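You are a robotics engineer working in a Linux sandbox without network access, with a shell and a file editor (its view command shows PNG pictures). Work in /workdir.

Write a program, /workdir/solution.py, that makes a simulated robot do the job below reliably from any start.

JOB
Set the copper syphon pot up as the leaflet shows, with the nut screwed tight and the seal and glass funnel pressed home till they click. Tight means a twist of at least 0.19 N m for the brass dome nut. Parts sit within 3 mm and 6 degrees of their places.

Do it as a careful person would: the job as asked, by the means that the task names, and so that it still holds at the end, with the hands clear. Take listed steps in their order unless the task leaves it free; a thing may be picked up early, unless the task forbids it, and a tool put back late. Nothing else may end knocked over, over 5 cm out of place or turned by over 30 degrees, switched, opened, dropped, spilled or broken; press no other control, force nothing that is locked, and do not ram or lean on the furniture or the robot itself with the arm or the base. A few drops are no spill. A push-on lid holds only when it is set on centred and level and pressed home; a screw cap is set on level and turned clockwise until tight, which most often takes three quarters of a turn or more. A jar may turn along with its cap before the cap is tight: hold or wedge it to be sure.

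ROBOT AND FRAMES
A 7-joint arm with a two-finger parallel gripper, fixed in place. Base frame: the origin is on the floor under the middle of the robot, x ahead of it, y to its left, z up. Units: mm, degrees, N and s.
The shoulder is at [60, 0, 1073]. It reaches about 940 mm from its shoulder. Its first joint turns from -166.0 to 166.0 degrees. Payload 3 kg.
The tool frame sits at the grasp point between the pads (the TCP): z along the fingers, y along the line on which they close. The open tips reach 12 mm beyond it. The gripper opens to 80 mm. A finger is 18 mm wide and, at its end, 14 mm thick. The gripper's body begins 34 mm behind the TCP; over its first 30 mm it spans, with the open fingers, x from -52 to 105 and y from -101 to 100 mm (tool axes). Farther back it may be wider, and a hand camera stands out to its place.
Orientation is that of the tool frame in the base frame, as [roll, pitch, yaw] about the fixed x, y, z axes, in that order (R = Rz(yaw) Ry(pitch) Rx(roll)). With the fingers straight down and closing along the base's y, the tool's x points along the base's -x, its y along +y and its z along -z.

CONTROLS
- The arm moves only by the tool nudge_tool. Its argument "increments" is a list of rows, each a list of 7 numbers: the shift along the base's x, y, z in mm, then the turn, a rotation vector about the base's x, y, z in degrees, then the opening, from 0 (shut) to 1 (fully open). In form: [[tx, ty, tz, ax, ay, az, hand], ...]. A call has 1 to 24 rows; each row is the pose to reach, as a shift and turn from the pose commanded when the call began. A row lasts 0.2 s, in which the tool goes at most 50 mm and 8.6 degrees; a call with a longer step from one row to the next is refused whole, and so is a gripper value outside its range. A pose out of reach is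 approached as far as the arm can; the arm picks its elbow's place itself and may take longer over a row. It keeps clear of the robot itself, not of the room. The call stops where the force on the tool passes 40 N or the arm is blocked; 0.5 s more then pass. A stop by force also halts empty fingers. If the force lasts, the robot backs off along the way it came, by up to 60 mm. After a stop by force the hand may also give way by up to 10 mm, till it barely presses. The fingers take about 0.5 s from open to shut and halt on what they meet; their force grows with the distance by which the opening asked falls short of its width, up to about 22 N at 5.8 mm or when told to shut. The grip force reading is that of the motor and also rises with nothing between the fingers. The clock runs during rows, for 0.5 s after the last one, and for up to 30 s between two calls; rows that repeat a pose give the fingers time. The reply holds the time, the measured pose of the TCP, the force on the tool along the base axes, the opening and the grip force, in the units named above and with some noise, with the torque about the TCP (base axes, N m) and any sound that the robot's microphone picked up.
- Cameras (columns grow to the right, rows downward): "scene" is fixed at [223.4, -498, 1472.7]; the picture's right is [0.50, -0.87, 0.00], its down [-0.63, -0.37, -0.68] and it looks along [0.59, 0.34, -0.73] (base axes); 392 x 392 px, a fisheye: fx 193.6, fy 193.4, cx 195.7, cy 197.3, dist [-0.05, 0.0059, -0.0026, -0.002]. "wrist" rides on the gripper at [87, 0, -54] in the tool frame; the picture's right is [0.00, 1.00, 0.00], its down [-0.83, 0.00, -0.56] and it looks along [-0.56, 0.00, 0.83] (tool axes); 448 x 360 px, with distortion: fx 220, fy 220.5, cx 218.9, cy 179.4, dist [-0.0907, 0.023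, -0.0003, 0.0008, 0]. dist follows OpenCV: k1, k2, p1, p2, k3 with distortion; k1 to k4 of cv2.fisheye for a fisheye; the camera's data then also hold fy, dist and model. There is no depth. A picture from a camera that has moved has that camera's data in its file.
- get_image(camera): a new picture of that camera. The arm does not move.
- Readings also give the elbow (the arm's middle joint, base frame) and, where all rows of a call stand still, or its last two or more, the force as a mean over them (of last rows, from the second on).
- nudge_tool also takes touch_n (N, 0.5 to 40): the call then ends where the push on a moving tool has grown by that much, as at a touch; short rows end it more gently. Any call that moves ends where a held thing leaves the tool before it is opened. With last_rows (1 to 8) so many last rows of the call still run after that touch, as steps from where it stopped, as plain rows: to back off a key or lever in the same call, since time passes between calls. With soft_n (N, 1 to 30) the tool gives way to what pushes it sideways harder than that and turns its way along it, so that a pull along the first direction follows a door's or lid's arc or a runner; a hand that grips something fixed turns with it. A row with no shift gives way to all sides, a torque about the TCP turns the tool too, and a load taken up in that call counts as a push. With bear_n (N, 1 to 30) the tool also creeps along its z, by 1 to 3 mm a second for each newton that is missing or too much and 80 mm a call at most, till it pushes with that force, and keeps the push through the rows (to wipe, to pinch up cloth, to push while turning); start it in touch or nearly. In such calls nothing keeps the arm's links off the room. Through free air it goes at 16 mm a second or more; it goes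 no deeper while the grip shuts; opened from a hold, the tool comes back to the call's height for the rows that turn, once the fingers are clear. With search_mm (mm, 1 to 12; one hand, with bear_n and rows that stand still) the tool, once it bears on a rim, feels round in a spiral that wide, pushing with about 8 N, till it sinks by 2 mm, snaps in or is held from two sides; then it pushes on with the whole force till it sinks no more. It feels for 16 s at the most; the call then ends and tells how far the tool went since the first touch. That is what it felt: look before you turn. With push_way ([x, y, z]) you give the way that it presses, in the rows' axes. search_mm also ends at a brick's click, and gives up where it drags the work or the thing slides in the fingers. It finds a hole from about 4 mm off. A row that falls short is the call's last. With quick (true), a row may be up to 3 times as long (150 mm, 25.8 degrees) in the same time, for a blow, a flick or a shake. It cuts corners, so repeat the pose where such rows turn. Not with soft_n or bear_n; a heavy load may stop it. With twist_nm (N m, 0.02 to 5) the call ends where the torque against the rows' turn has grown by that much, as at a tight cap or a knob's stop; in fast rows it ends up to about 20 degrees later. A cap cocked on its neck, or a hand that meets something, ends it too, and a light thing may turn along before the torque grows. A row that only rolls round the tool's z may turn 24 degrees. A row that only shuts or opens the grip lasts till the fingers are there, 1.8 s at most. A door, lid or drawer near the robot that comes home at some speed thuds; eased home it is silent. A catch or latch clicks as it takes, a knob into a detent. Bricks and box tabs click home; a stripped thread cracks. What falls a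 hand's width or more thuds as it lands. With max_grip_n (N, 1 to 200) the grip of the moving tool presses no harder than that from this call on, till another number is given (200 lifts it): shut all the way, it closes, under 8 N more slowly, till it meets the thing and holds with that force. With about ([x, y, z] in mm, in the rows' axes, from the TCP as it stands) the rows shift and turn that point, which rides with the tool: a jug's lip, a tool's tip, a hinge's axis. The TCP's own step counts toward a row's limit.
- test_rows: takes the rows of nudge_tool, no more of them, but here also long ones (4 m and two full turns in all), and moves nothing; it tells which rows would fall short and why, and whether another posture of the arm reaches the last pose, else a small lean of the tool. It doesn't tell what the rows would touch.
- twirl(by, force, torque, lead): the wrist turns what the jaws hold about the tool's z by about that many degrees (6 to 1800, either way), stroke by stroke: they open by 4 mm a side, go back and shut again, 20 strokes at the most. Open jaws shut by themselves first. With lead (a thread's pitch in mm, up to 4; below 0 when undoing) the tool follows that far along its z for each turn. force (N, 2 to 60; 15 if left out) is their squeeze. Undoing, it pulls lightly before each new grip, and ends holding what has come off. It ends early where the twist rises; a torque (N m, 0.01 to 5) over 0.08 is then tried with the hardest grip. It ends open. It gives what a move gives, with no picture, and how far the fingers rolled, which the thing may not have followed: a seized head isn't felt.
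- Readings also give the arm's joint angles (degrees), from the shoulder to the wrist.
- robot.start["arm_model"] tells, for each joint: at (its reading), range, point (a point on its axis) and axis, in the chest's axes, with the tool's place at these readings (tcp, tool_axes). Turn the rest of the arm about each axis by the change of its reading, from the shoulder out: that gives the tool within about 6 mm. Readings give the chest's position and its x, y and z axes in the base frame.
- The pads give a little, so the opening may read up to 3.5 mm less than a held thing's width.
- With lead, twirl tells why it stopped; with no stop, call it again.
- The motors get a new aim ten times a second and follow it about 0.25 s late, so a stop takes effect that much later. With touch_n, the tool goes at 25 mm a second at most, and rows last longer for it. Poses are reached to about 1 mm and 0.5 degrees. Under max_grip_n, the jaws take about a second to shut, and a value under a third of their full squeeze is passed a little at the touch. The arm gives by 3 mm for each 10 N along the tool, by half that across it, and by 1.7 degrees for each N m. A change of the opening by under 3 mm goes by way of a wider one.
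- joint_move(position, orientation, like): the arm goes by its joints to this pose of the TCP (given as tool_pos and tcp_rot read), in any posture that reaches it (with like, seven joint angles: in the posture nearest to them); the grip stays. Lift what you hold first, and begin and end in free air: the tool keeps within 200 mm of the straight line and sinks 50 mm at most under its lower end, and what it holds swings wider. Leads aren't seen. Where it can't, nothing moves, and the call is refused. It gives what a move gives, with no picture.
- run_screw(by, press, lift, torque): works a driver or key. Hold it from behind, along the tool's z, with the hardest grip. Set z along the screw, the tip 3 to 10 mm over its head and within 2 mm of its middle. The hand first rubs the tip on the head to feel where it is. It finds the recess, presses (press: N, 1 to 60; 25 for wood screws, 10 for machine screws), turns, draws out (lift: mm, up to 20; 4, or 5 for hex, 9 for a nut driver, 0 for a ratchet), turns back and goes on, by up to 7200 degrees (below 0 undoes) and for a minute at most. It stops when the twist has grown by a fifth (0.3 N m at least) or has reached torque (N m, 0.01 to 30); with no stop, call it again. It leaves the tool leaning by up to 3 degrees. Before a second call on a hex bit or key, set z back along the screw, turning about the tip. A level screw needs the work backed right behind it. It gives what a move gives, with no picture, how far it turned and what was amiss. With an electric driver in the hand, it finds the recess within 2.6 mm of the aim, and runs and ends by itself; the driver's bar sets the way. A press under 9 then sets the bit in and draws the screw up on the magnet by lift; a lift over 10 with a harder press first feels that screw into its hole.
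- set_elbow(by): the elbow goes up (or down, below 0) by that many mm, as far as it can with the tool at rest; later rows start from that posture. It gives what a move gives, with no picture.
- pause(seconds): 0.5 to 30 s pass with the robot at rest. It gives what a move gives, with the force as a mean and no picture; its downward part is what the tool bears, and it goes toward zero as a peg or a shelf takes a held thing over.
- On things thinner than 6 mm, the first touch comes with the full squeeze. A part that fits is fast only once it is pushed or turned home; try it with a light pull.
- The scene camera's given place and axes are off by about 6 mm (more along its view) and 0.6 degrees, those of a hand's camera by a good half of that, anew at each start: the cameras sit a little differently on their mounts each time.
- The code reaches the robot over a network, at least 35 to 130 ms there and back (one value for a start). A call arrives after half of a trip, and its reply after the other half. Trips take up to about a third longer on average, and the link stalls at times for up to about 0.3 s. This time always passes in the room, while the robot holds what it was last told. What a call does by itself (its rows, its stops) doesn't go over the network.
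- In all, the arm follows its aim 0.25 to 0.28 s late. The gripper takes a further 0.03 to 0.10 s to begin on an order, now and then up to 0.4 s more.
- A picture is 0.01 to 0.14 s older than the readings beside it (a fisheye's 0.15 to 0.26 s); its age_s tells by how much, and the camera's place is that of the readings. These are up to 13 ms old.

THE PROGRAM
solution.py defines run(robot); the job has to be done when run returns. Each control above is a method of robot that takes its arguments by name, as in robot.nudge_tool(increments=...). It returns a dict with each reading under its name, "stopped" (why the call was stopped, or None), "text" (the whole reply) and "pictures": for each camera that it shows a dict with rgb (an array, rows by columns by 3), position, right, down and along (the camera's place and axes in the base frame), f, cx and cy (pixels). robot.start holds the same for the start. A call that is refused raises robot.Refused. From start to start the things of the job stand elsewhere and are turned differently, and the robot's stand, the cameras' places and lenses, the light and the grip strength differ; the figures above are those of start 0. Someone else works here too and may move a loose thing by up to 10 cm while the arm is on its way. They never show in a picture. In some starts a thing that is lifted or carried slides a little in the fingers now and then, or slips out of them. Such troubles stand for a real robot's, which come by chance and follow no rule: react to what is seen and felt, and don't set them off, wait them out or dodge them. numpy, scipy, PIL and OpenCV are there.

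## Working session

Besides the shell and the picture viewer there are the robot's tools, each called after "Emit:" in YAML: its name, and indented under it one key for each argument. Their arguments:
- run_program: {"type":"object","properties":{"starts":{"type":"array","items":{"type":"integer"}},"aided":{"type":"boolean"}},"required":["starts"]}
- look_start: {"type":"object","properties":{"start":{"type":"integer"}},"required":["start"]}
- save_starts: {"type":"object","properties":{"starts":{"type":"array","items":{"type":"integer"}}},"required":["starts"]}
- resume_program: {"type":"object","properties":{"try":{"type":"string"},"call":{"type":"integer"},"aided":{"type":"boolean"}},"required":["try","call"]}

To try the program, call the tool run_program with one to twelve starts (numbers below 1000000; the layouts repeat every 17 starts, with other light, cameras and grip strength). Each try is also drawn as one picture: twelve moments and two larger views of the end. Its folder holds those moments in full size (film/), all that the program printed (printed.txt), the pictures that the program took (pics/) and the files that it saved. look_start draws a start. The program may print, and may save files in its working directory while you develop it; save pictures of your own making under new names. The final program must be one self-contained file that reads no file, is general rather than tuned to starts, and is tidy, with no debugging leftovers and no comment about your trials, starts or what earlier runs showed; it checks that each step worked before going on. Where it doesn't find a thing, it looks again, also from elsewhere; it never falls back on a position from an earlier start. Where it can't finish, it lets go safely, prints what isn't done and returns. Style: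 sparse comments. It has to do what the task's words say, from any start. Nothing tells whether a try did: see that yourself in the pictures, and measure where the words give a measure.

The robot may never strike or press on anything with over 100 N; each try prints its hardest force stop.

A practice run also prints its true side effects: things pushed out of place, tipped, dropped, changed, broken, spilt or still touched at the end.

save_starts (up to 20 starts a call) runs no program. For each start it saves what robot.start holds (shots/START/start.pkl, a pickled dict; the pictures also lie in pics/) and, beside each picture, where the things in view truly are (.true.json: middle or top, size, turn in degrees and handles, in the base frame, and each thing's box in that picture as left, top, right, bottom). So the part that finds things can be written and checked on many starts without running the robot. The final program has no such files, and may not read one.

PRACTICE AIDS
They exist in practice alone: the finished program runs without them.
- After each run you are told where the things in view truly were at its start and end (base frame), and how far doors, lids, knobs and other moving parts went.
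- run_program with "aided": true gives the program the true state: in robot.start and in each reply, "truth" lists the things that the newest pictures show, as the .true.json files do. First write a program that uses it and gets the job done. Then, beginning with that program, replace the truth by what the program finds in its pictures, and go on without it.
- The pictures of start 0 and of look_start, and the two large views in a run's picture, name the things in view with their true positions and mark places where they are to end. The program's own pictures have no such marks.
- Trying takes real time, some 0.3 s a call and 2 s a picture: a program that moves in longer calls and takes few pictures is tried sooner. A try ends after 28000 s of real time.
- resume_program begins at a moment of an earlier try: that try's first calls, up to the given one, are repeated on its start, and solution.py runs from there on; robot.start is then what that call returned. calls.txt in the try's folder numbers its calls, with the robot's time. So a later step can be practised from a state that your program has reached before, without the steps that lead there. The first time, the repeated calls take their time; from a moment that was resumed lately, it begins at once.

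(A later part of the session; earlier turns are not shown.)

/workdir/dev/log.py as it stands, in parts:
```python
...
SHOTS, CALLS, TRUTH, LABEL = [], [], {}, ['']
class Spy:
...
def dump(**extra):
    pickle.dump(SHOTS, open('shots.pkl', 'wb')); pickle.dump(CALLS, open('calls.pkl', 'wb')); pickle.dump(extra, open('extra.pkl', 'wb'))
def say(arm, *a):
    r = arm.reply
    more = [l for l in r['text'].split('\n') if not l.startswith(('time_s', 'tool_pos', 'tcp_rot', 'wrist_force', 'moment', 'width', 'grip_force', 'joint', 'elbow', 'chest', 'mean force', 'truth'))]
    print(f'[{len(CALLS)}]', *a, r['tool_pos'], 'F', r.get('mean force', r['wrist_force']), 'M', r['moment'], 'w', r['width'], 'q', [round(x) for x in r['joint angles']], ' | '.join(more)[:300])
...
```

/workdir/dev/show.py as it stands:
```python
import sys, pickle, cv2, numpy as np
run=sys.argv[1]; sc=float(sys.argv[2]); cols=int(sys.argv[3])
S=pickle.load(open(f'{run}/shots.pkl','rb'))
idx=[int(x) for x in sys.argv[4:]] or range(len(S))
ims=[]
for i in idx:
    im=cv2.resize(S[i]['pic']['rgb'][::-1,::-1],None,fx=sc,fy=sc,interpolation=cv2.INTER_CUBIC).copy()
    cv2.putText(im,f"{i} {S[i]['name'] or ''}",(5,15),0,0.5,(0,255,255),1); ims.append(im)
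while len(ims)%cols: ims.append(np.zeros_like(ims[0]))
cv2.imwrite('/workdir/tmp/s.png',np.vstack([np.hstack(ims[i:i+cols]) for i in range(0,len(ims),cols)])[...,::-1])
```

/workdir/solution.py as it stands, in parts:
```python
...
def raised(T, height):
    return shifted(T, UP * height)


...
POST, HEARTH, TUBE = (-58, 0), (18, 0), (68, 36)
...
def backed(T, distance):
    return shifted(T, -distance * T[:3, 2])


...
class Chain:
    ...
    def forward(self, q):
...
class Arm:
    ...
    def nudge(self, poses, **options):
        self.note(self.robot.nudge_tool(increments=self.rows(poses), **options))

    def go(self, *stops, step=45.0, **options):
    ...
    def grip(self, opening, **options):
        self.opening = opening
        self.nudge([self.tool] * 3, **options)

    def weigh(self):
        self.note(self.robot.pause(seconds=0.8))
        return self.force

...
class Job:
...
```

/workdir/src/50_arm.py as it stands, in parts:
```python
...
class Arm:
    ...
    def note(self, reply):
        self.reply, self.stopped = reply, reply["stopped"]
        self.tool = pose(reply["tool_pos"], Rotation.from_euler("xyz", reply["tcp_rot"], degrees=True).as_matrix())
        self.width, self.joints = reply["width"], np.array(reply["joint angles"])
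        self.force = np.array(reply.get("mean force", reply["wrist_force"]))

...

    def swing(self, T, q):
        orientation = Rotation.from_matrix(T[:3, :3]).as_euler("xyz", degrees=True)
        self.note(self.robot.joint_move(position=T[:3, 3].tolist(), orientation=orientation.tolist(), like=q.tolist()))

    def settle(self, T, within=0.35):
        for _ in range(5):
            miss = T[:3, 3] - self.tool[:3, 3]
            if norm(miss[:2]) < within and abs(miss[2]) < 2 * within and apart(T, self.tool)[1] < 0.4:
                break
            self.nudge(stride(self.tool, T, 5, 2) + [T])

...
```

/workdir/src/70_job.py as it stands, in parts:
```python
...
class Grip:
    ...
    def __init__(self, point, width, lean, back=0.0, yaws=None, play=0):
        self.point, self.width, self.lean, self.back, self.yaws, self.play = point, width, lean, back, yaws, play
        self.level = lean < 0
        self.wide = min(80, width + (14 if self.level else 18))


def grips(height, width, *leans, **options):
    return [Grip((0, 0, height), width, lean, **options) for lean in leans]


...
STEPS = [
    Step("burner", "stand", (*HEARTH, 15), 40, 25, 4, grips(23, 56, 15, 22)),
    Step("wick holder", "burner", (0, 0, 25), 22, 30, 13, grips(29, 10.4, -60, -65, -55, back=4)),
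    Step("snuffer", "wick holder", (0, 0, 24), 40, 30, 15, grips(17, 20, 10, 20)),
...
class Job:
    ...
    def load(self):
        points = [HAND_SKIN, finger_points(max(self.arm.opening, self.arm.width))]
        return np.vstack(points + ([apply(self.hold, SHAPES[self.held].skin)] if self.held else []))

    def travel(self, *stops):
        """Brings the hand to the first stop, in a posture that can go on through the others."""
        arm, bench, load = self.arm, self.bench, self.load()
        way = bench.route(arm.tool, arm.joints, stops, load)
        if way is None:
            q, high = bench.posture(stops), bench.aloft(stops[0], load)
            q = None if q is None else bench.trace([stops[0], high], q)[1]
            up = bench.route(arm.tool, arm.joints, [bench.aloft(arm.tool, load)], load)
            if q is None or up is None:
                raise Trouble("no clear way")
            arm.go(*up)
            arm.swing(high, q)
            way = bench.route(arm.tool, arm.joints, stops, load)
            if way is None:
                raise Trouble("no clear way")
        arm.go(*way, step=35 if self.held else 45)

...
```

```bash
cd /workdir; cat runs/011_start0/printed.txt | cut -c1-330 | head -20; cut -c1-200 runs/011_start0/calls.txt | tail -18; python dev/show.py runs/011_start0 1 4
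```

```text
===== burner call 3
   truth copper spirit burner [637.0, 396.0, 769.0] -35.0 0 [750.0, 788.0]
[11] at grasp [637. 396. 773.] [636.7, 396.0, 772.8] F [-0.2, 0.9, 0.3] M [0.0, -0.01, 0.03] w 73.9 q [57, 52, -23, 94, 6, 33, 70] 
[12] shut [636.9, 396.2, 772.6] F [-0.28, -0.33, 0.29] M [-0.01, -0.01, 0.01] w 55.6 q [57, 52, -23, 93, 6, 33, 70] 
[14] lifted [ 0.12 -0.04 -1.14] [636.7, 396.2, 812.7] F [0.12, -0.04, -1.14] M [0.0, 0.0, 0.01] w 55.6 q [58, 47, -24, 95, 5, 36, 69] 
   truth copper spirit burner [637.0, 396.0, 809.0] -35.0 0 [790.0, 828.0]
[17] hover [546.2, 479.4, 812.1] F [0.1, 0.4, -0.9] M [0.02, -0.01, 0.03] w 55.6 q [16, 51, 32, 90, -13, 50, -104] 
   truth copper spirit burner [546.0, 480.0, 808.0] 147.0 0 [789.0, 827.0]
[22] entry [547.9 480.1 787.6] [547.6, 480.1, 795.3] F [0.1, 0.2, -1.8] M [0.01, -0.01, 0.0] w 55.6 q [16, 53, 31, 89, -13, 49, -104] 
   truth copper spirit burner [547.0, 480.0, 791.0] 147.0 0 [772.0, 811.0]
[25] felt [ 0.1  0.6 -1.7] [0.02 0.04 0.05] [548.0, 480.7, 785.9] F [0.02, 0.04, 0.05] M [0.0, 0.04, 0.01] w 55.8 q [17, 54, 30, 88, -14, 49, -104] 
   truth copper spirit burner [548.0, 481.0, 782.0] 147.0 0 [763.0, 801.0]
[27] searched [-0.3 -0.9 -1.4] [547.6, 479.2, 786.2] F [-0.38, -1.36, 6.18] M [-0.03, 0.04, 0.02] w 55.8 q [16, 54, 31, 89, -14, 48, -104] the tool went since the first touch: [-0.5, -1.6, 0.3] | stopped in row 5: it sank and bears again, or is held from two sides; the commanded pose is now the measured one
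[28] [ 0.02  0.62 -0.06] [547.6, 479.2, 786.2] F [0.02, 0.62, -0.06] M [0.01, 0.02, 0.0] w 55.8 q [16, 54, 31, 89, -14, 48, -104] 
[30] eased [-0.3 -0.9 -1.4] [-0.1   0.47  0.34] [547.6, 479.2, 786.2] F [-0.1, 0.47, 0.34] M [-0.03, 0.01, 0.02] w 55.8 q [16, 54, 31, 89, -14, 48, -104] 
[31] opened [-0.3 -0.9 -1.4] [547.6, 479.2, 786.2] F [0.12, 0.06, 0.03] M [-0.02, -0.02, -0.03] w 63.5 q [16, 54, 31, 89, -14, 48, -104] 
   truth copper spirit burner [547.0, 479.0, 782.0] 147.0 0 [763.0, 801.0]
===== wick holder call 33
   truth white wick holder [415.0, 712.0, 775.0] -25.0 0 [756.0, 795.0]
[44] at grasp [413.  709.2 787. ] [412.7, 709.7, 785.9] F [-0.5, 0.6, 1.1] M [-0.01, -0.04, -0.02] w 24.7 q [42, 63, 26, 78, -151, 23, -48] 
32 53.1 s nudge_tool
33 53.2 s get_image
34 62.9 s nudge_tool
35 65.3 s nudge_tool
36 65.4 s get_image
37 66.4 s nudge_tool
38 67.4 s nudge_tool
39 71.2 s nudge_tool
40 72.1 s nudge_tool
41 73.1 s nudge_tool
42 74.1 s nudge_tool
43 75.1 s nudge_tool
44 76.1 s nudge_tool
45 77.5 s nudge_tool
46 80.5 s nudge_tool
47 81.8 s pause
48 81.9 s get_image
49 89.3 s nudge_tool
```

View /workdir/tmp/s.png

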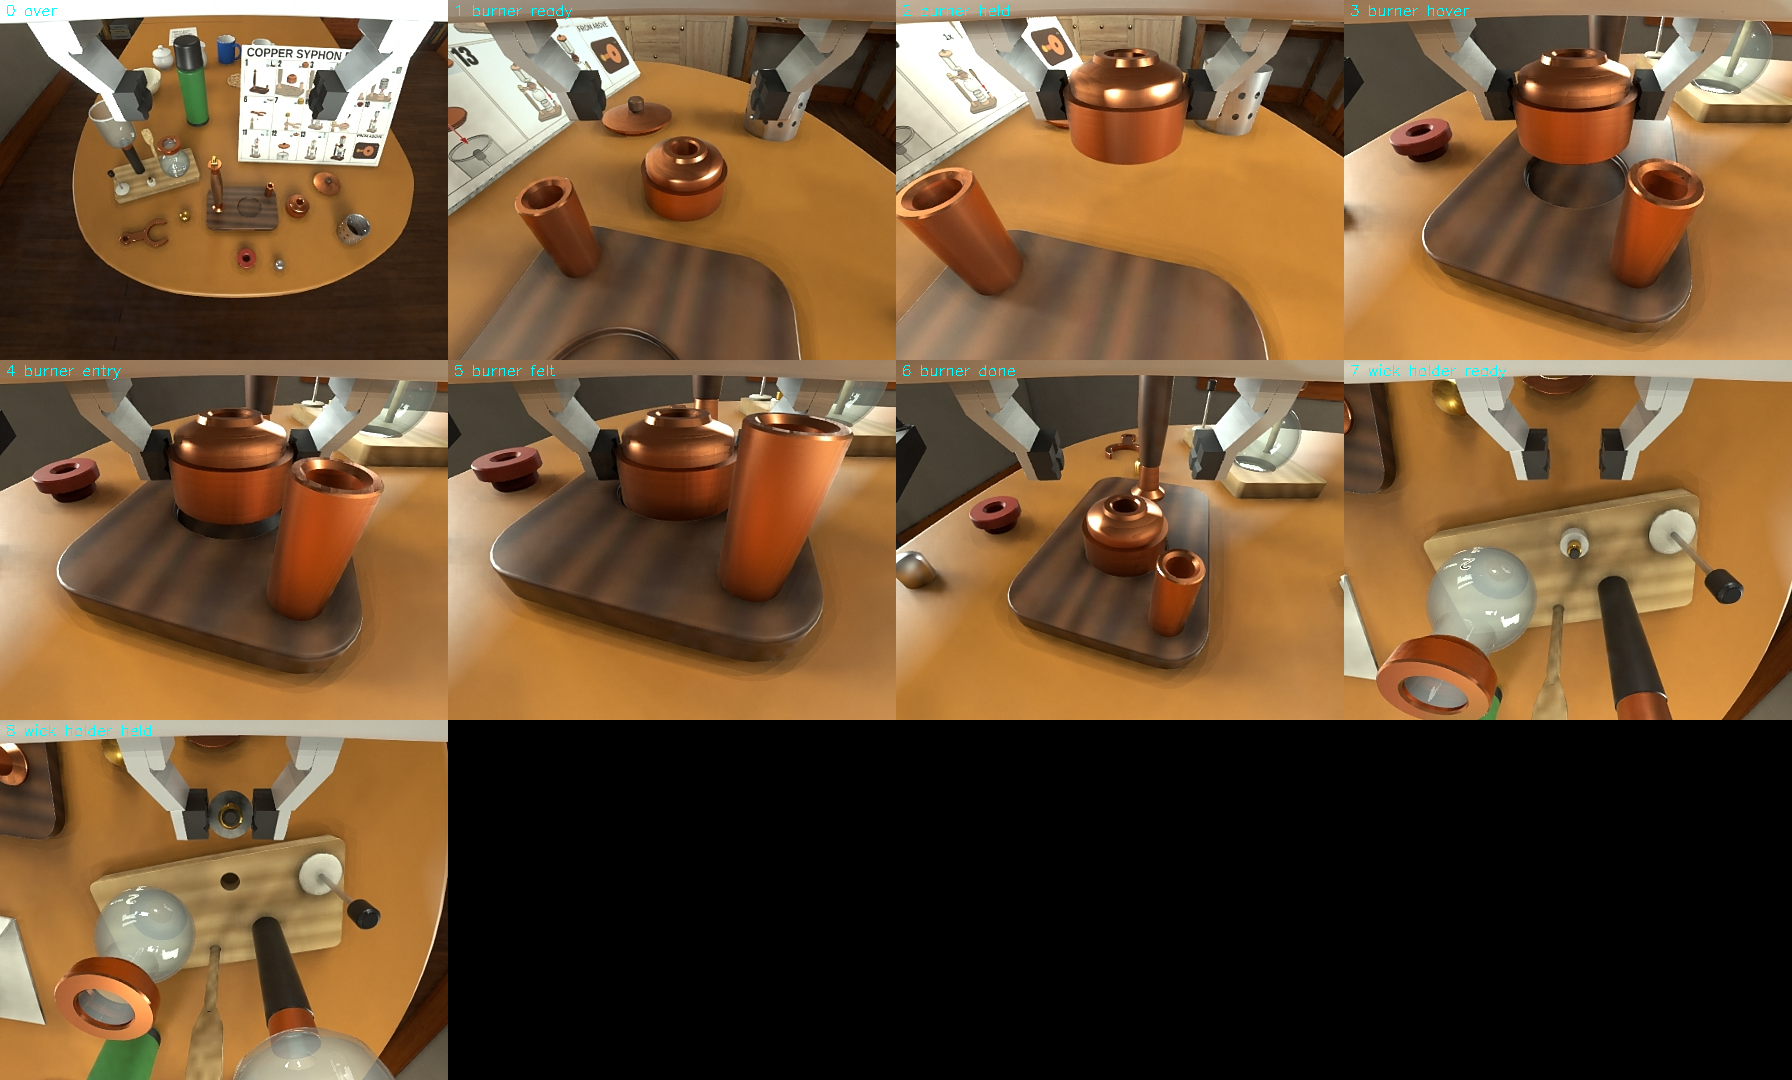

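```bash
cd /workdir; python - <<'E'
s=open('src/50_arm.py').read()
a=s.index('    def swing'); b=s.index('    def settle')
s=s[:a]+'''    def swing(self, q):
        """Changes posture in short legs, so that the hand's way is known."""
        for leg in np.linspace(self.joints, q, int(abs(q - self.joints).max() / 50) + 2)[1:]:
            T = self.chain.forward(leg)[0]
            angles = Rotation.from_matrix(T[:3, :3]).as_euler("xyz", degrees=True)
            self.note(self.robot.joint_move(position=T[:3, 3].tolist(), orientation=angles.tolist(), like=leg.tolist()))

'''+s[b:]
open('src/50_arm.py','w').write(s)
s=open('src/70_job.py').read()
s=s.replace("arm.swing(high, q)","arm.swing(q)").replace("grips(29, 10.4,","grips(29, 22,").replace("(14 if self.level else 18)","(10 if self.level else 18)").replace("(*HEARTH, 15)","(*HEARTH, 13)").replace("40, 25, 4, grips(23","40, 25, 6, grips(24")
open('src/70_job.py','w').write(s)
E
sed -i 's/^FIRST, LAST = .*/FIRST, LAST = 1, 5/' dev/e3.py; cat src/[1-7]*.py dev/log.py dev/e3.py > solution.py
```

```text
(no output)
```

Emit:
resume_program:
  try: "011_start0"
  call: 33
  aided: true

```text
start 0: the program ran to its end; ended at 323 s after 145 calls; force stops 0; side effects: none; picture: runs/012_start0/film.png
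truly, at the start (base frame, mm): copper spirit burner middle [637.0, 396.0, 769.0], turned -35.0 degrees; white wick holder middle [415.0, 712.0, 775.0], turned -25.0 degrees; steel snuffer middle [492.0, 338.0, 761.0], turned -68.0 degrees; steel windscreen middle [672.0, 263.0, 777.0], turned -36.0 degrees; copper fork arm middle [318.0, 610.0, 754.0], turned -32.0 degrees; collared glass globe middle [491.0, 700.0, 818.0], turned -25.0 degrees; white cloth filter middle [347.0, 750.0, 803.0], turned -25.0 degrees; copper syphon lid middle [757.0, 378.0, 764.0], turned -56.0 degrees; round handled stirrer middle [470.0, 763.0, 823.0], turned -25.0 degrees; brass dome nut middle [420.0, 578.0, 761.0], turned -54.0 degrees; red rubber seal middle [451.0, 400.0, 760.0], turned -37.0 degrees; small glass funnel middle [415.0, 771.0, 877.0], turned -25.0 degrees; walnut syphon stand middle [535.0, 493.0, 854.0], turned -45.0 degrees; beech drying board middle [442.0, 736.0, 810.0], turned -25.0 degrees
truly, at the end (base frame, mm): copper spirit burner middle [543.0, 479.0, 782.0], turned -155.0 degrees; white wick holder middle [544.0, 479.0, 806.0], turned 33.0 degrees; steel snuffer middle [545.0, 480.0, 822.0], turned 2.0 degrees; steel windscreen middle [543.0, 479.0, 814.0], turned 27.0 degrees; copper fork arm middle [521.0, 503.0, 936.0], turned -46.0 degrees; collared glass globe middle [491.0, 700.0, 818.0], turned -25.0 degrees; white cloth filter middle [347.0, 750.0, 803.0], turned -25.0 degrees; copper syphon lid middle [757.0, 378.0, 764.0], turned -56.0 degrees; round handled stirrer middle [471.0, 763.0, 823.0], turned -25.0 degrees; brass dome nut middle [420.0, 578.0, 761.0], turned -54.0 degrees; red rubber seal middle [451.0, 400.0, 760.0], turned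 -37.0 degrees; small glass funnel middle [415.0, 772.0, 877.0], turned -25.0 degrees; walnut syphon stand middle [532.0, 492.0, 854.0], turned -46.0 degrees; beech drying board middle [442.0, 736.0, 810.0], turned -25.0 degrees; leaflet middle [855.0, 519.0, 883.0], turned -47.0 degrees; vacuum flask middle [679.0, 834.0, 876.0], turned -45.0 degrees
nt since the first touch: [-5.0, -2.8, -0.1]
[108] [ 9.44 -1.26  5.73] [543.8, 477.2, 833.3] F [9.44, -1.26, 5.73] M [-0.18, -0.46, 0.03] w 55.6 q [23, 40, 22, 106, -8, 25, -41] 
[110] eased [-4.2 -3.   4.3] [ 9.08 -0.67  3.38] [543.5, 477.5, 833.6] F [9.08, -0.67, 3.38] M [-0.1, -0.47, 0.0] w 55.6 q [22, 39, 22, 106, -8, 25, -41] 
[111] opened [-4.1 -2.8  4.5] [543.7, 477.4, 833.9] F [0.45, 0.09, 0.05] M [0.02, 0.0, -0.04] w 64.6 q [22, 39, 22, 106, -8, 25, -41] 
   truth steel windscreen [546.0, 479.0, 814.0] 28.0 0 [787.0, 841.0]
===== fork arm call 113
   truth copper fork arm [318.0, 610.0, 754.0] -32.0 0 [750.0, 759.0]
[122] at grasp [298.4 622.2 763.5] [298.3, 622.2, 763.7] F [0.6, -0.4, 0.1] M [0.01, 0.0, -0.02] w 79.6 q [56, 48, 14, 97, -18, 38, 21] 
[123] shut [298.4, 622.1, 763.8] F [-0.13, 0.05, 0.14] M [0.03, 0.01, -0.01] w 67.6 q [56, 48, 14, 97, -18, 38, 21] 
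[125] lifted [-0.1  -0.01 -1.38] [297.8, 622.7, 808.5] F [-0.1, -0.01, -1.38] M [0.03, 0.06, -0.02] w 67.6 q [55, 42, 16, 99, -16, 41, 21] 
   truth copper fork arm [317.0, 611.0, 799.0] -32.0 0 [795.0, 804.0]
[127] hover [508.6, 519.6, 991.7] F [-0.9, -0.1, -2.3] M [0.01, 0.04, -0.01] w 67.6 q [38, 29, 14, 91, -8, 61, 9] 
   truth copper fork arm [525.0, 504.0, 983.0] -45.0 0 [978.0, 987.0]
[134] entry [508.2 519.6 953.8] [508.4, 520.0, 977.1] F [0.6, -0.5, -0.7] M [0.01, 0.03, 0.03] w 67.6 q [38, 30, 14, 92, -8, 59, 9] 
   truth copper fork arm [525.0, 504.0, 968.0] -45.0 0 [963.0, 973.0]
[137] felt [-0.7 -0.1  6.7] [-0.16 -0.13 -0.92] [507.6, 519.5, 960.5] F [-0.16, -0.13, -0.92] M [0.03, 0.03, 0.04] w 67.6 q [38, 31, 14, 93, -8, 57, 9] 
   truth copper fork arm [524.0, 503.0, 951.0] -45.0 0 [947.0, 956.0]
[139] searched [-1.9  0.3 -0.5] [506.3, 519.9, 953.3] F [0.0, -1.02, 5.98] M [-0.04, 0.05, 0.03] w 67.6 q [37, 31, 14, 93, -8, 56, 8] the tool went since the first touch: [-1.5, 0.2, -0.3] | stopped in row 5: it sank and bears again, or is held from two sides; the commanded pose is now the measured one
[140] [-1.93 -0.14  0.01] [506.3, 519.9, 953.3] F [-1.93, -0.14, 0.01] M [0.03, 0.06, 0.02] w 67.6 q [37, 31, 14, 94, -8, 56, 8] 
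[142] eased [-1.9  0.3 -0.5] [-2.32 -0.36 -0.15] [506.3, 519.9, 953.3] F [-2.32, -0.36, -0.15] M [0.04, 0.08, 0.04] w 67.6 q [37, 31, 14, 94, -8, 56, 8] 
[143] opened [-1.5  0.1 -0.4] [506.7, 519.7, 953.4] F [-0.7, 0.09, 0.02] M [-0.03, 0.0, -0.01] w 76.4 q [37, 31, 14, 93, -8, 56, 8] 
   truth copper fork arm [521.0, 503.0, 936.0] -46.0 16 [916.0, 957.0]
```

```bash
cd /workdir; cat > dev/p.sh <<'E'
#!/bin/bash
sed -E 's/ q \[[^]]*\]//; s/the commanded pose is now the measured one//; s/the tool went since the first touch/went/' /workdir/runs/$1*/printed.txt | cut -c1-${2:-260}
E
chmod +x dev/p.sh; dev/p.sh 012 | head -64; python dev/show.py runs/012_start0 0.85 5
```

```text
===== wick holder call 3
   truth white wick holder [415.0, 712.0, 775.0] -25.0 0 [756.0, 795.0]
[17] at grasp [413.  709.2 787. ] [413.0, 709.1, 786.8] F [-0.1, 0.4, -0.4] M [-0.01, 0.01, 0.0] w 31.9 
[18] shut [413.0, 709.1, 786.7] F [0.23, 0.16, 0.14] M [0.03, 0.02, -0.04] w 20.8 
[20] lifted [-0.04  0.03 -0.21] [378.2, 661.7, 844.5] F [-0.04, 0.03, -0.21] M [0.01, -0.03, 0.03] w 20.8 
   truth white wick holder [380.0, 664.0, 833.0] -25.0 0 [814.0, 853.0]
[28] hover [546.6, 477.2, 849.5] F [0.0, -0.7, -0.1] M [-0.03, -0.03, -0.02] w 20.5 
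   truth white wick holder [549.0, 480.0, 836.0] -21.0 1 [816.0, 856.0]
[35] entry [545.9 477.3 818.7] [545.9, 477.3, 836.1] F [-0.5, -0.4, 1.1] M [-0.01, 0.02, -0.01] w 20.5 
   truth white wick holder [548.0, 481.0, 822.0] -21.0 1 [803.0, 842.0]
[38] felt [-0.4 -0.3  1.7] [-0.12  0.24 -0.17] [545.5, 477.0, 820.4] F [-0.12, 0.24, -0.17] M [0.02, 0.0, 0.01] w 20.5 
   truth white wick holder [547.0, 480.0, 807.0] -21.0 1 [787.0, 826.0]
[40] searched [-1.9  0.5  0.9] [544.0, 477.8, 819.6] F [0.48, -0.78, 7.83] M [0.1, -0.03, -0.06] w 20.6 went: [-1.6, 0.7, -0.8]
[41] [ 3.61 -0.98  6.91] [544.0, 477.7, 819.6] F [3.61, -0.98, 6.91] M [0.07, 0.01, -0.04] w 20.6 
[43] eased [-2.2  0.7  1.2] [ 2.16 -1.09  2.86] [543.6, 478.1, 819.9] F [2.16, -1.09, 2.86] M [0.01, -0.02, 0.02] w 20.6 
[44] opened [-4.1  2.   0.1] [541.8, 479.3, 818.8] F [0.24, -0.3, 0.17] M [0.0, -0.02, -0.02] w 29.9 
   truth white wick holder [547.0, 481.0, 806.0] -18.0 0 [787.0, 826.0]
===== snuffer call 46
   truth steel snuffer [492.0, 338.0, 761.0] -68.0 0 [750.0, 773.0]
[60] at grasp [492. 338. 767.] [492.3, 338.1, 766.7] F [0.4, 0.5, 0.7] M [-0.01, -0.03, -0.02] w 38.1 
[61] shut [492.3, 338.2, 766.6] F [0.08, 0.21, 0.01] M [0.01, 0.0, 0.0] w 19.4 
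[63] lifted [-0.08 -0.31 -0.24] [492.4, 338.8, 807.7] F [-0.08, -0.31, -0.24] M [-0.03, -0.01, -0.01] w 19.4 
   truth steel snuffer [492.0, 339.0, 803.0] -69.0 1 [791.0, 814.0]
[65] hover [549.1, 478.9, 858.6] F [-0.1, -0.2, -0.1] M [0.02, -0.02, 0.0] w 19.4 
   truth steel snuffer [549.0, 478.0, 853.0] -10.0 0 [842.0, 865.0]
[71] entry [547.7 480.6 828.6] [547.5, 480.4, 847.1] F [0.6, -0.4, -0.7] M [0.01, 0.05, 0.01] w 19.4 
   truth steel snuffer [547.0, 480.0, 842.0] -10.0 0 [830.0, 854.0]
[74] felt [-0.4  0.3 -1.1] [ 0.13 -0.35  0.06] [547.3, 481.0, 827.5] F [0.13, -0.35, 0.06] M [0.0, 0.03, -0.02] w 19.4 
   truth steel snuffer [547.0, 480.0, 822.0] -9.0 0 [811.0, 834.0]
[76] searched [-1.4  2.2 -1.8] [546.3, 482.8, 826.8] F [0.15, -0.69, 7.68] M [0.01, -0.01, -0.02] w 19.3 went: [-1.2, 1.9, -0.5]
[77] [ 0.42 -1.99  6.86] [546.3, 482.9, 826.8] F [0.42, -1.99, 6.86] M [0.01, -0.01, -0.02] w 19.3 
[79] eased [-1.4  2.3 -1.7] [ 1.43 -1.1   3.17] [546.2, 482.8, 826.9] F [1.43, -1.1, 3.17] M [-0.03, -0.02, 0.01] w 19.3 
[80] opened [-1.5  2.1 -1.7] [546.2, 482.7, 826.9] F [0.11, -0.13, 0.2] M [0.0, -0.02, -0.03] w 28.3 
   truth steel snuffer [546.0, 481.0, 822.0] -11.0 0 [811.0, 834.0]
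===== windscreen call 82
   truth steel windscreen [672.0, 263.0, 777.0] -36.0 0 [750.0, 804.0]
[90] at grasp [672. 263. 796.] [672.0, 263.2, 796.4] F [-0.1, 0.3, 0.0] M [0.01, 0.03, -0.03] w 74.9 
[91] shut [671.9, 263.0, 796.4] F [-0.21, 0.18, -0.19] M [-0.03, 0.03, -0.01] w 56.0 
[93] lifted [ 0.12  0.36 -0.27] [672.4, 263.0, 834.7] F [0.12, 0.36, -0.27] M [0.01, 0.0, -0.02] w 56.0 
   truth steel windscreen [672.0, 263.0, 816.0] -36.0 0 [788.0, 843.0]
[95] hover [544.6, 480.9, 900.0] F [0.0, -0.1, -0.8] M [-0.01, -0.01, 0.04] w 56.0 
   truth steel windscreen [545.0, 481.0, 881.0] 27.0 0 [854.0, 908.0]
[102] entry [547.8 480.2 829.4] [548.3, 480.0, 842.9] F [0.3, 0.5, -0.5] M [0.01, 0.06, 0.04] w 56.0 
   truth steel windscreen [548.0, 480.0, 824.0] 27.0 0 [797.0, 851.0]
[105] felt [ 0.8 -0.3  3.9] [-0.04  0.04 -0.06] [548.6, 479.9, 833.3] F [-0.04, 0.04, -0.06] M [0.01, 0.0, 0.04] w 56.0 
   truth steel windscreen [549.0, 480.0, 814.0] 27.0 0 [787.0, 841.0]
[107] searched [-3.9 -3.1  3.8] [543.9, 477.1, 833.2] F [0.18, 0.01, 7.36] M [-0.2, -0.45, 0.01] w 55.6 went: [-5.0, -2.8, -0.1]
[108] [ 9.44 -1.26  5.73] [543.8, 477.2, 833.3] F [9.44, -1.26, 5.73] M [-0.18, -0.46, 0.03] w 55.6 
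[110] eased [-4.2 -3.   4.3] [ 9.08 -0.67  3.38] [543.5, 477.5, 833.6] F [9.08, -0.67, 3.38] M [-0.1, -0.47, 0.0] w 55.6 
[111] opened [-4.1 -2.8  4.5] [543.7, 477.4, 833.9] F [0.45, 0.09, 0.05] M [0.02, 0.0, -0.04] w 64.6 
   truth steel windscreen [546.0, 479.0, 814.0] 28.0 0 [787.0, 841.0]
===== fork arm call 113
   truth copper fork arm [318.0, 610.0, 754.0] -32.0 0 [750.0, 759.0]
[122] at grasp [298.4 622.2 763.5] [298.3, 622.2, 763.7] F [0.6, -0.4, 0.1] M [0.01, 0.0, -0.02] w 79.6 
[123] shut [298.4, 622.1, 763.8] F [-0.13, 0.05, 0.14] M [0.03, 0.01, -0.01] w 67.6 
[125] lifted [-0.1  -0.01 -1.38] [297.8, 622.7, 808.5] F [-0.1, -0.01, -1.38] M [0.03, 0.06, -0.02] w 67.6 
   truth copper fork arm [317.0, 611.0, 799.0] -32.0 0 [795.0, 804.0]
[127] hover [508.6, 519.6, 991.7] F [-0.9, -0.1, -2.3] M [0.01, 0.04, -0.01] w 67.6 
   truth copper fork arm [525.0, 504.0, 983.0] -45.0 0 [978.0, 987.0]
[134] entry [508.2 519.6 953.8] [508.4, 520.0, 977.1] F [0.6, -0.5, -0.7] M [0.01, 0.03, 0.03] w 67.6 
   truth copper fork arm [525.0, 504.0, 968.0] -45.0 0 [963.0, 973.0]
[137] felt [-0.7 -0.1  6.7] [-0.16 -0.13 -0.92] [507.6, 519.5, 960.5] F [-0.16, -0.13, -0.92] M [0.03, 0.03, 0.04] w 67.6 
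   truth copper fork arm [524.0, 503.0, 951.0] -45.0 0 [947.0, 956.0]
[139] searched [-1.9  0.3 -0.5] [506.3, 519.9, 953.3] F [0.0, -1.02, 5.98] M [-0.04, 0.05, 0.03] w 67.6 went: [-1.5, 0.2, -0.3] | stopped in row 5: it sank and bears again, or is held from two sides; 
```

View /workdir/tmp/s.png

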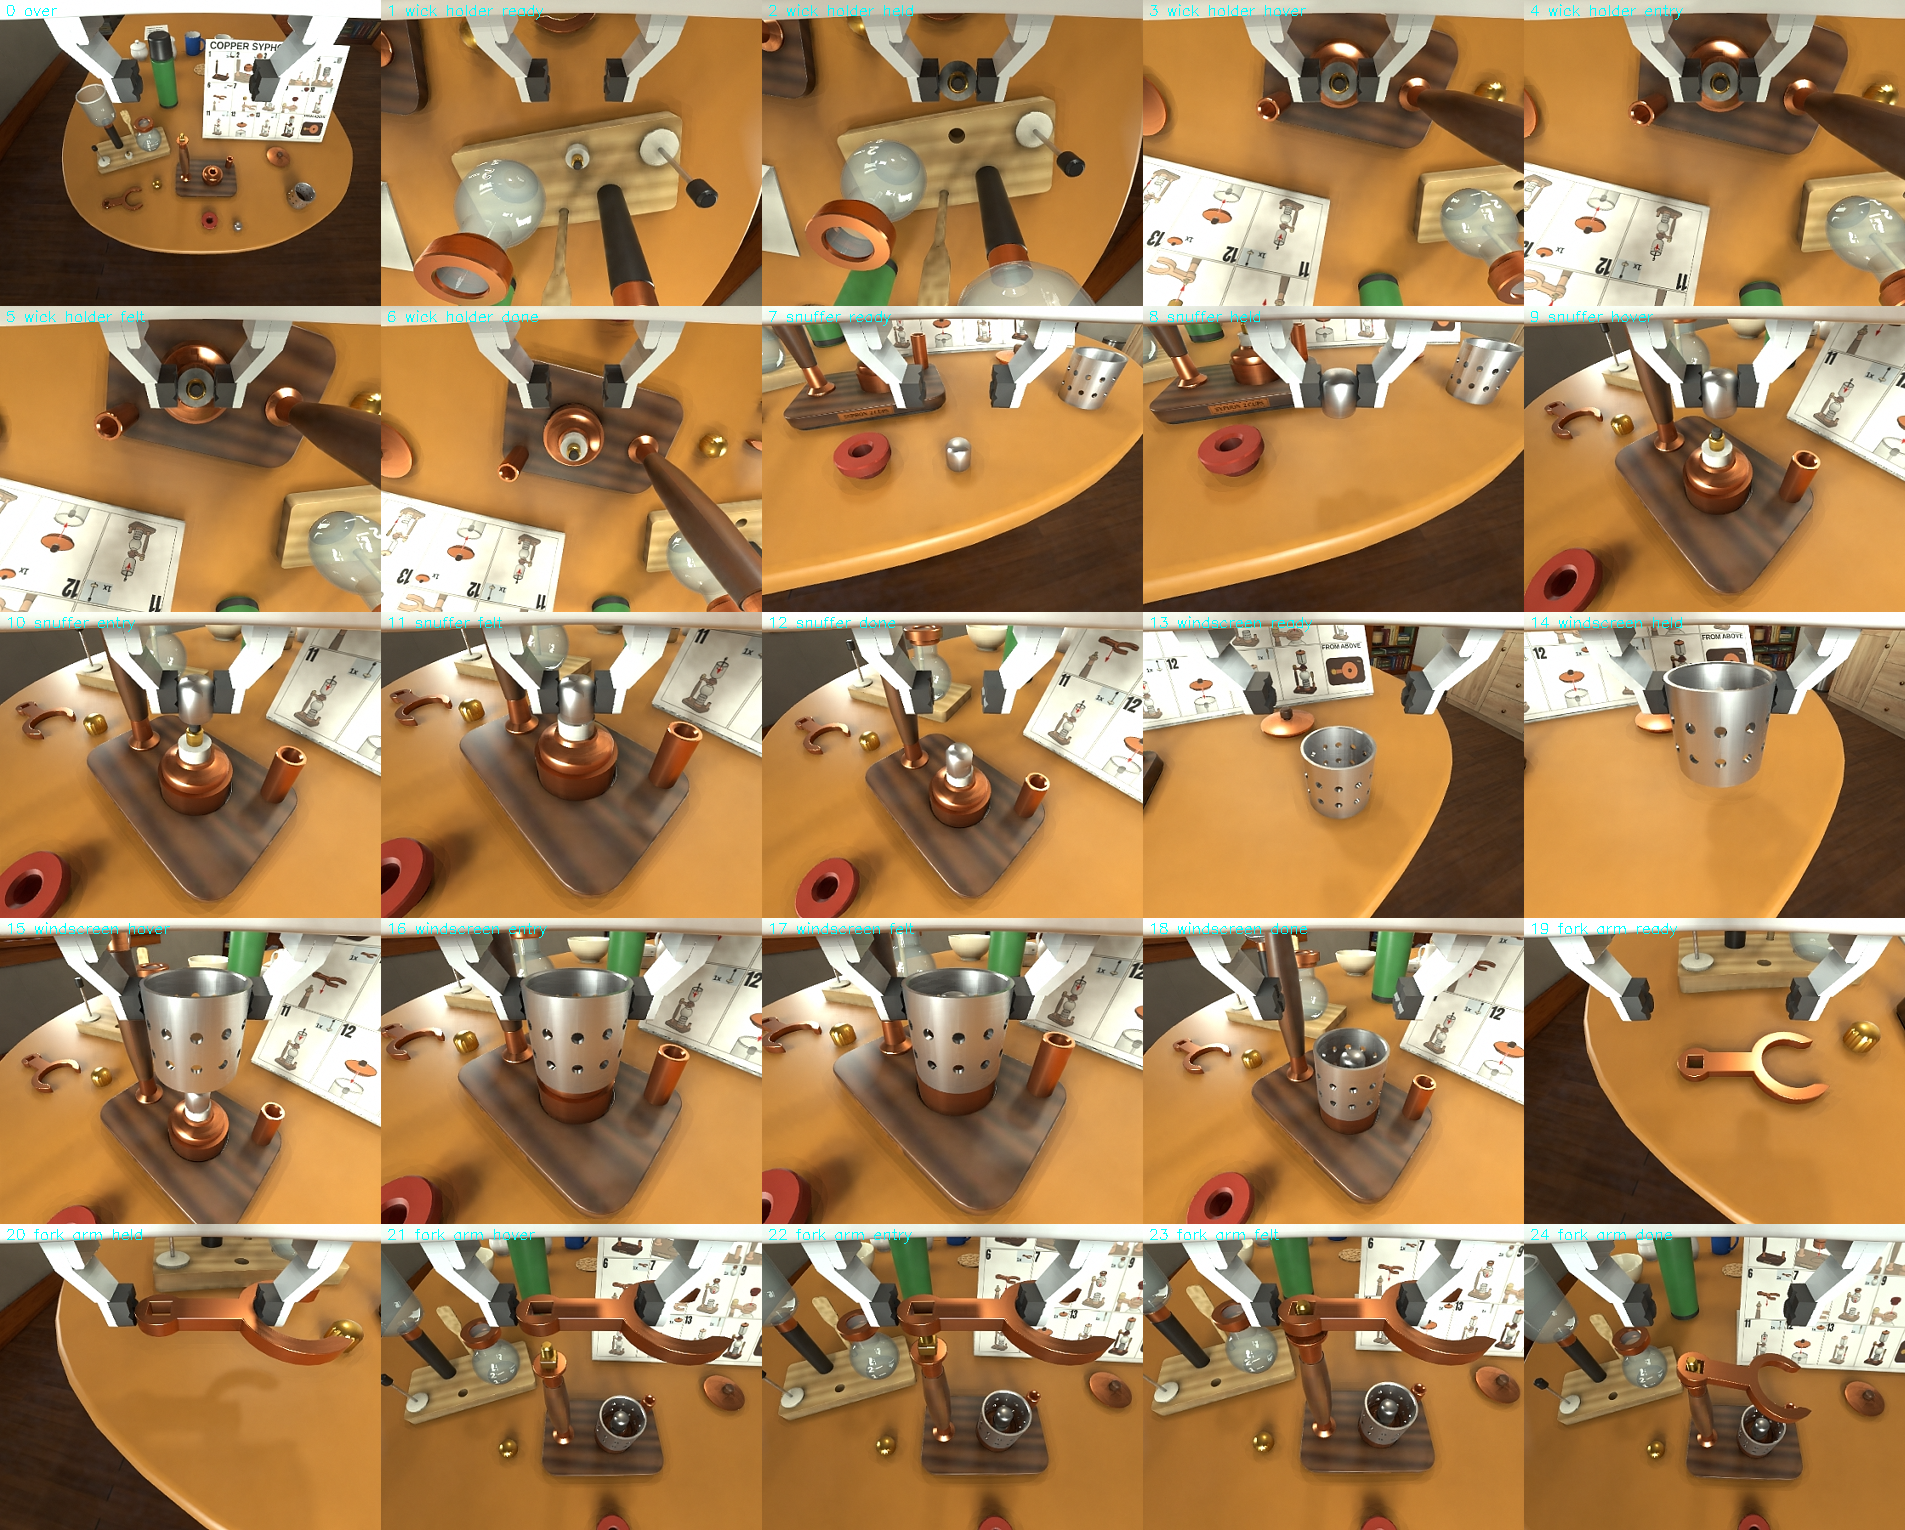

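```bash
cd /workdir; tail -12 runs/012_start0/calls.txt; head -3 runs/012_start0/calls.txt; python - <<'E'
import pickle,cv2,numpy as np
S=pickle.load(open('runs/012_start0/shots.pkl','rb'))
ims=[]
for i,(x,y) in ((19,(175,150)),(20,(190,90)),(21,(190,120)),(22,(190,110)),(23,(190,100)),(24,(200,155))):
    im=S[i]['pic']['rgb'][::-1,::-1][y-50:y+50,x-60:x+60]; ims.append(cv2.resize(im,None,fx=5,fy=5,interpolation=cv2.INTER_CUBIC))
cv2.imwrite('tmp/s.png',np.vstack([np.hstack(ims[:3]),np.hstack(ims[3:])])[...,::-1])
E
```

```text
167 303.4 s nudge_tool
168 303.4 s get_image
169 306.2 s nudge_tool
170 307.5 s pause
171 307.7 s get_image
172 315.8 s nudge_tool
173 317.1 s pause
174 318.1 s nudge_tool
175 319.5 s pause
176 321.1 s nudge_tool
177 322.9 s nudge_tool
178 322.9 s get_image
1 1.4 s nudge_tool
2 3.8 s nudge_tool
3 3.8 s get_image
```

View /workdir/tmp/s.png

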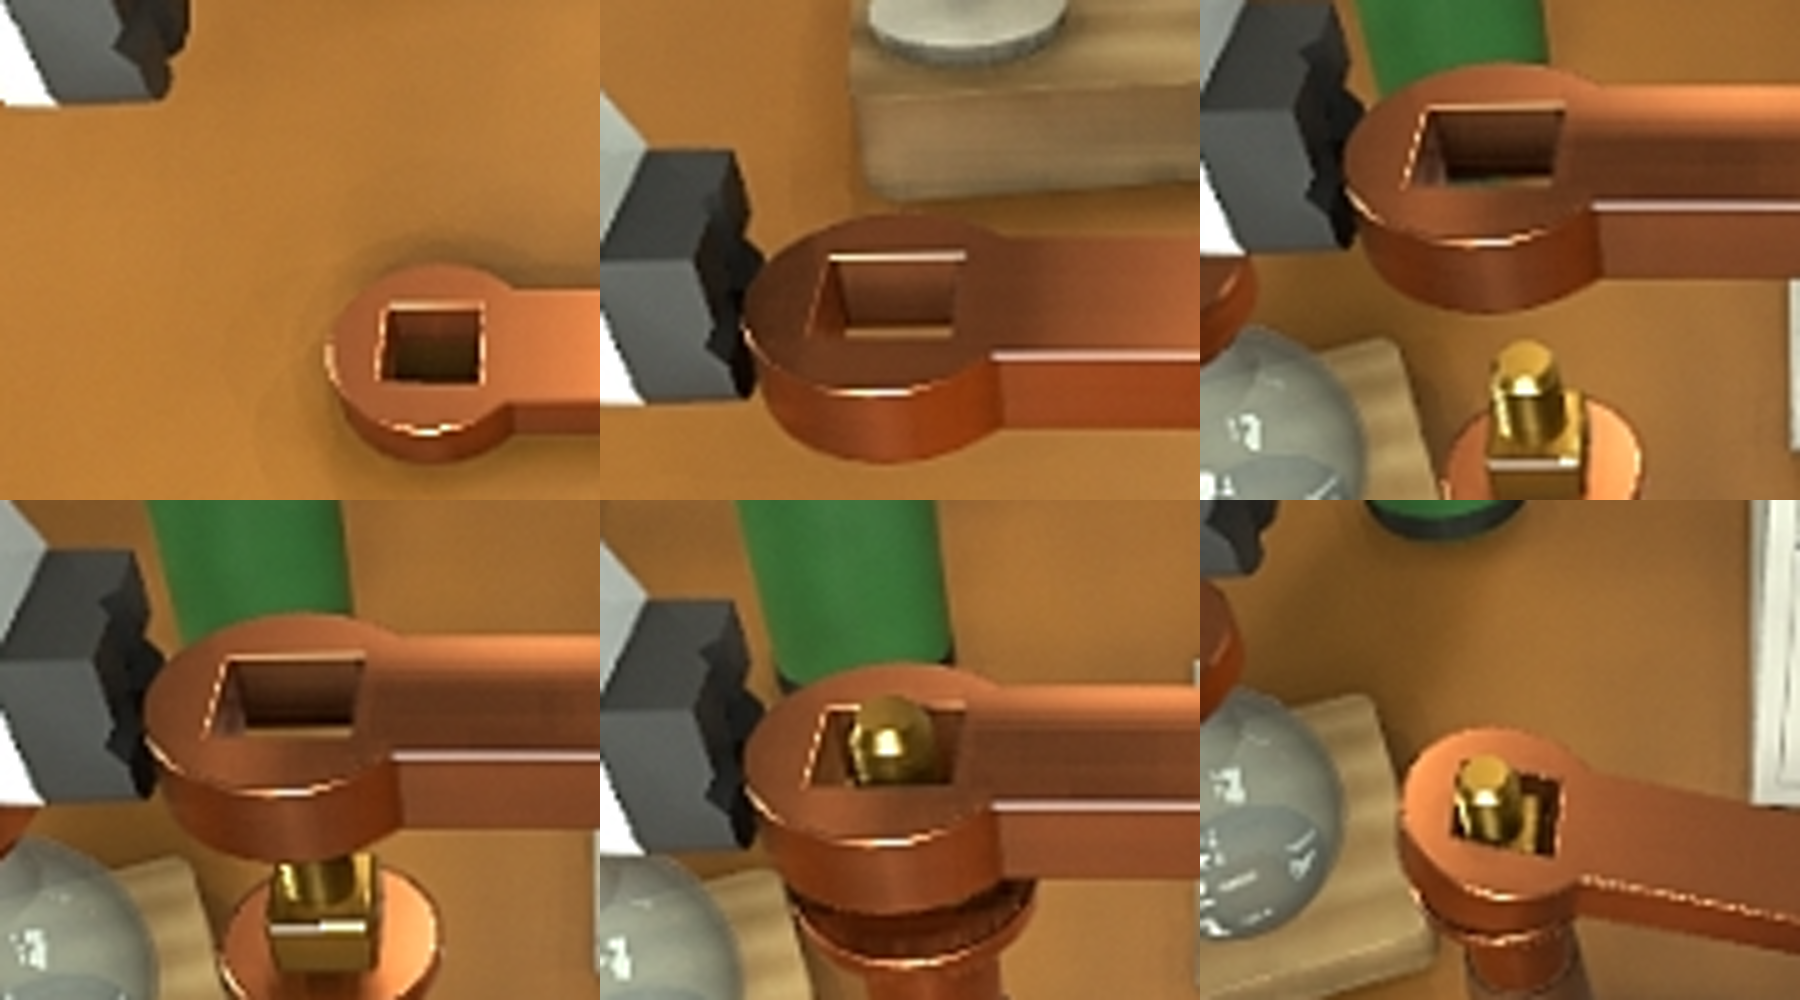

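```bash
cd /workdir; cat > dev/e4.py <<'E'

def run(robot):
    j = Job(Spy(robot)); arm = j.arm; arm.opening = 0
    def look(label):
        LABEL[0] = label; v = arm.look(); LABEL[0] = ''; return v
    def told(n):
        for t in TRUTH.values():
            if n.split()[0] in t['name']: print('   truth', t['name'], t['centre'], t['yaw'], t['tilt'], t['foot_top_z'])
    try:
        look('a'); told('fork')
        for f in (10, 20):
            arm.nudge([arm.tool] * 10, bear_n=f); say(arm, 'bear', f); say(arm, arm.weigh()); look('b'); told('fork'); told('stand')
        for _ in range(3): arm.nudge([raised(arm.tool, max(0, arm.force[2]) / 2.5)] * 3); say(arm, 'eased')
        arm.grip(76); say(arm, 'open'); look('c'); told('fork')
        arm.weigh(); look('d'); told('fork')
        arm.go(backed(arm.tool, 55), step=15); look('e'); told('fork')
    finally: dump()
E
cat src/[1-7]*.py dev/log.py dev/e4.py > solution.py
```

```text
(no output)
```

Emit:
resume_program:
  try: "012_start0"
  call: 175
  aided: true

```text
start 0: the program ran to its end; ended at 318 s after 16 calls; force stops 0; side effects: none; picture: runs/013_start0/film.png
truly, at the start (base frame, mm): copper spirit burner middle [637.0, 396.0, 769.0], turned -35.0 degrees; white wick holder middle [415.0, 712.0, 775.0], turned -25.0 degrees; steel snuffer middle [492.0, 338.0, 761.0], turned -68.0 degrees; steel windscreen middle [672.0, 263.0, 777.0], turned -36.0 degrees; copper fork arm middle [318.0, 610.0, 754.0], turned -32.0 degrees; collared glass globe middle [491.0, 700.0, 818.0], turned -25.0 degrees; white cloth filter middle [347.0, 750.0, 803.0], turned -25.0 degrees; copper syphon lid middle [757.0, 378.0, 764.0], turned -56.0 degrees; round handled stirrer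 middle [470.0, 763.0, 823.0], turned -25.0 degrees; brass dome nut middle [420.0, 578.0, 761.0], turned -54.0 degrees; red rubber seal middle [451.0, 400.0, 760.0], turned -37.0 degrees; small glass funnel middle [415.0, 771.0, 877.0], turned -25.0 degrees; walnut syphon stand middle [535.0, 493.0, 854.0], turned -45.0 degrees; beech drying board middle [442.0, 736.0, 810.0], turned -25.0 degrees
truly, at the end (base frame, mm): copper spirit burner middle [543.0, 503.0, 782.0], turned -165.0 degrees; white wick holder middle [543.0, 504.0, 806.0], turned 25.0 degrees; steel snuffer middle [542.0, 504.0, 822.0], turned -2.0 degrees; steel windscreen middle [543.0, 503.0, 814.0], turned 35.0 degrees; copper fork arm middle [317.0, 611.0, 754.0], turned -33.0 degrees; collared glass globe middle [491.0, 700.0, 818.0], turned -25.0 degrees; white cloth filter middle [347.0, 750.0, 803.0], turned -25.0 degrees; copper syphon lid middle [757.0, 378.0, 764.0], turned -56.0 degrees; round handled stirrer middle [470.0, 763.0, 823.0], turned -25.0 degrees; brass dome nut middle [420.0, 578.0, 761.0], turned -54.0 degrees; red rubber seal middle [451.0, 400.0, 760.0], turned -37.0 degrees; small glass funnel middle [415.0, 771.0, 877.0], turned -25.0 degrees; walnut syphon stand middle [529.0, 514.0, 854.0], turned -37.0 degrees; beech drying board middle [442.0, 736.0, 810.0], turned -25.0 degrees; leaflet middle [855.0, 519.0, 883.0], turned -47.0 degrees; vacuum flask middle [679.0, 834.0, 876.0], turned -45.0 degrees
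   truth copper fork arm [317.0, 611.0, 754.0] -33.0 0 [750.0, 759.0]
[2] bear 10 [520.7, 514.6, 923.1] F [-2.19, -2.73, 9.22] M [0.18, 0.12, 0.1] w 0.0 q [35, 34, 15, 93, -7, 53, 6] 
[3] [-2.   -2.95  9.84] [520.7, 514.6, 923.1] F [-2.0, -2.95, 9.84] M [0.17, 0.13, 0.11] w 0.0 q [35, 34, 15, 93, -6, 53, 6] 
   truth copper fork arm [317.0, 611.0, 754.0] -33.0 0 [750.0, 759.0]
   truth walnut syphon stand [535.0, 493.0, 854.0] -45.0 0 [750.0, 959.0]
[5] bear 20 [520.9, 515.0, 922.9] F [-3.69, -6.21, 18.7] M [0.35, 0.27, 0.18] w 0.0 q [35, 34, 15, 94, -6, 52, 5] 
[6] [-3.49 -5.99 19.64] [520.9, 515.0, 922.9] F [-3.49, -5.99, 19.64] M [0.38, 0.25, 0.16] w 0.0 q [35, 34, 15, 94, -6, 52, 5] 
   truth copper fork arm [317.0, 611.0, 754.0] -33.0 0 [750.0, 759.0]
   truth walnut syphon stand [535.0, 493.0, 854.0] -45.0 0 [750.0, 959.0]
[8] eased [520.8, 514.6, 923.0] F [-0.25, -2.96, 8.02] M [0.23, 0.17, 0.1] w 0.0 q [35, 34, 15, 93, -6, 53, 6] 
[9] eased [520.8, 514.2, 923.0] F [-1.52, -0.46, 3.52] M [0.1, 0.08, 0.06] w 0.0 q [35, 34, 15, 93, -7, 53, 6] 
[10] eased [520.8, 514.0, 923.1] F [-0.26, -0.36, 0.55] M [0.02, -0.01, 0.01] w 0.0 q [35, 34, 15, 93, -7, 53, 6] 
[11] open [523.1, 511.7, 925.0] F [3.7, -4.32, 2.72] M [0.17, 0.17, 0.1] w 75.3 q [34, 34, 15, 93, -6, 53, 6] 
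   truth copper fork arm [317.0, 611.0, 754.0] -33.0 0 [750.0, 759.0]
   truth copper fork arm [317.0, 611.0, 754.0] -33.0 0 [750.0, 759.0]
   truth copper fork arm [317.0, 611.0, 754.0] -33.0 0 [750.0, 759.0]
```

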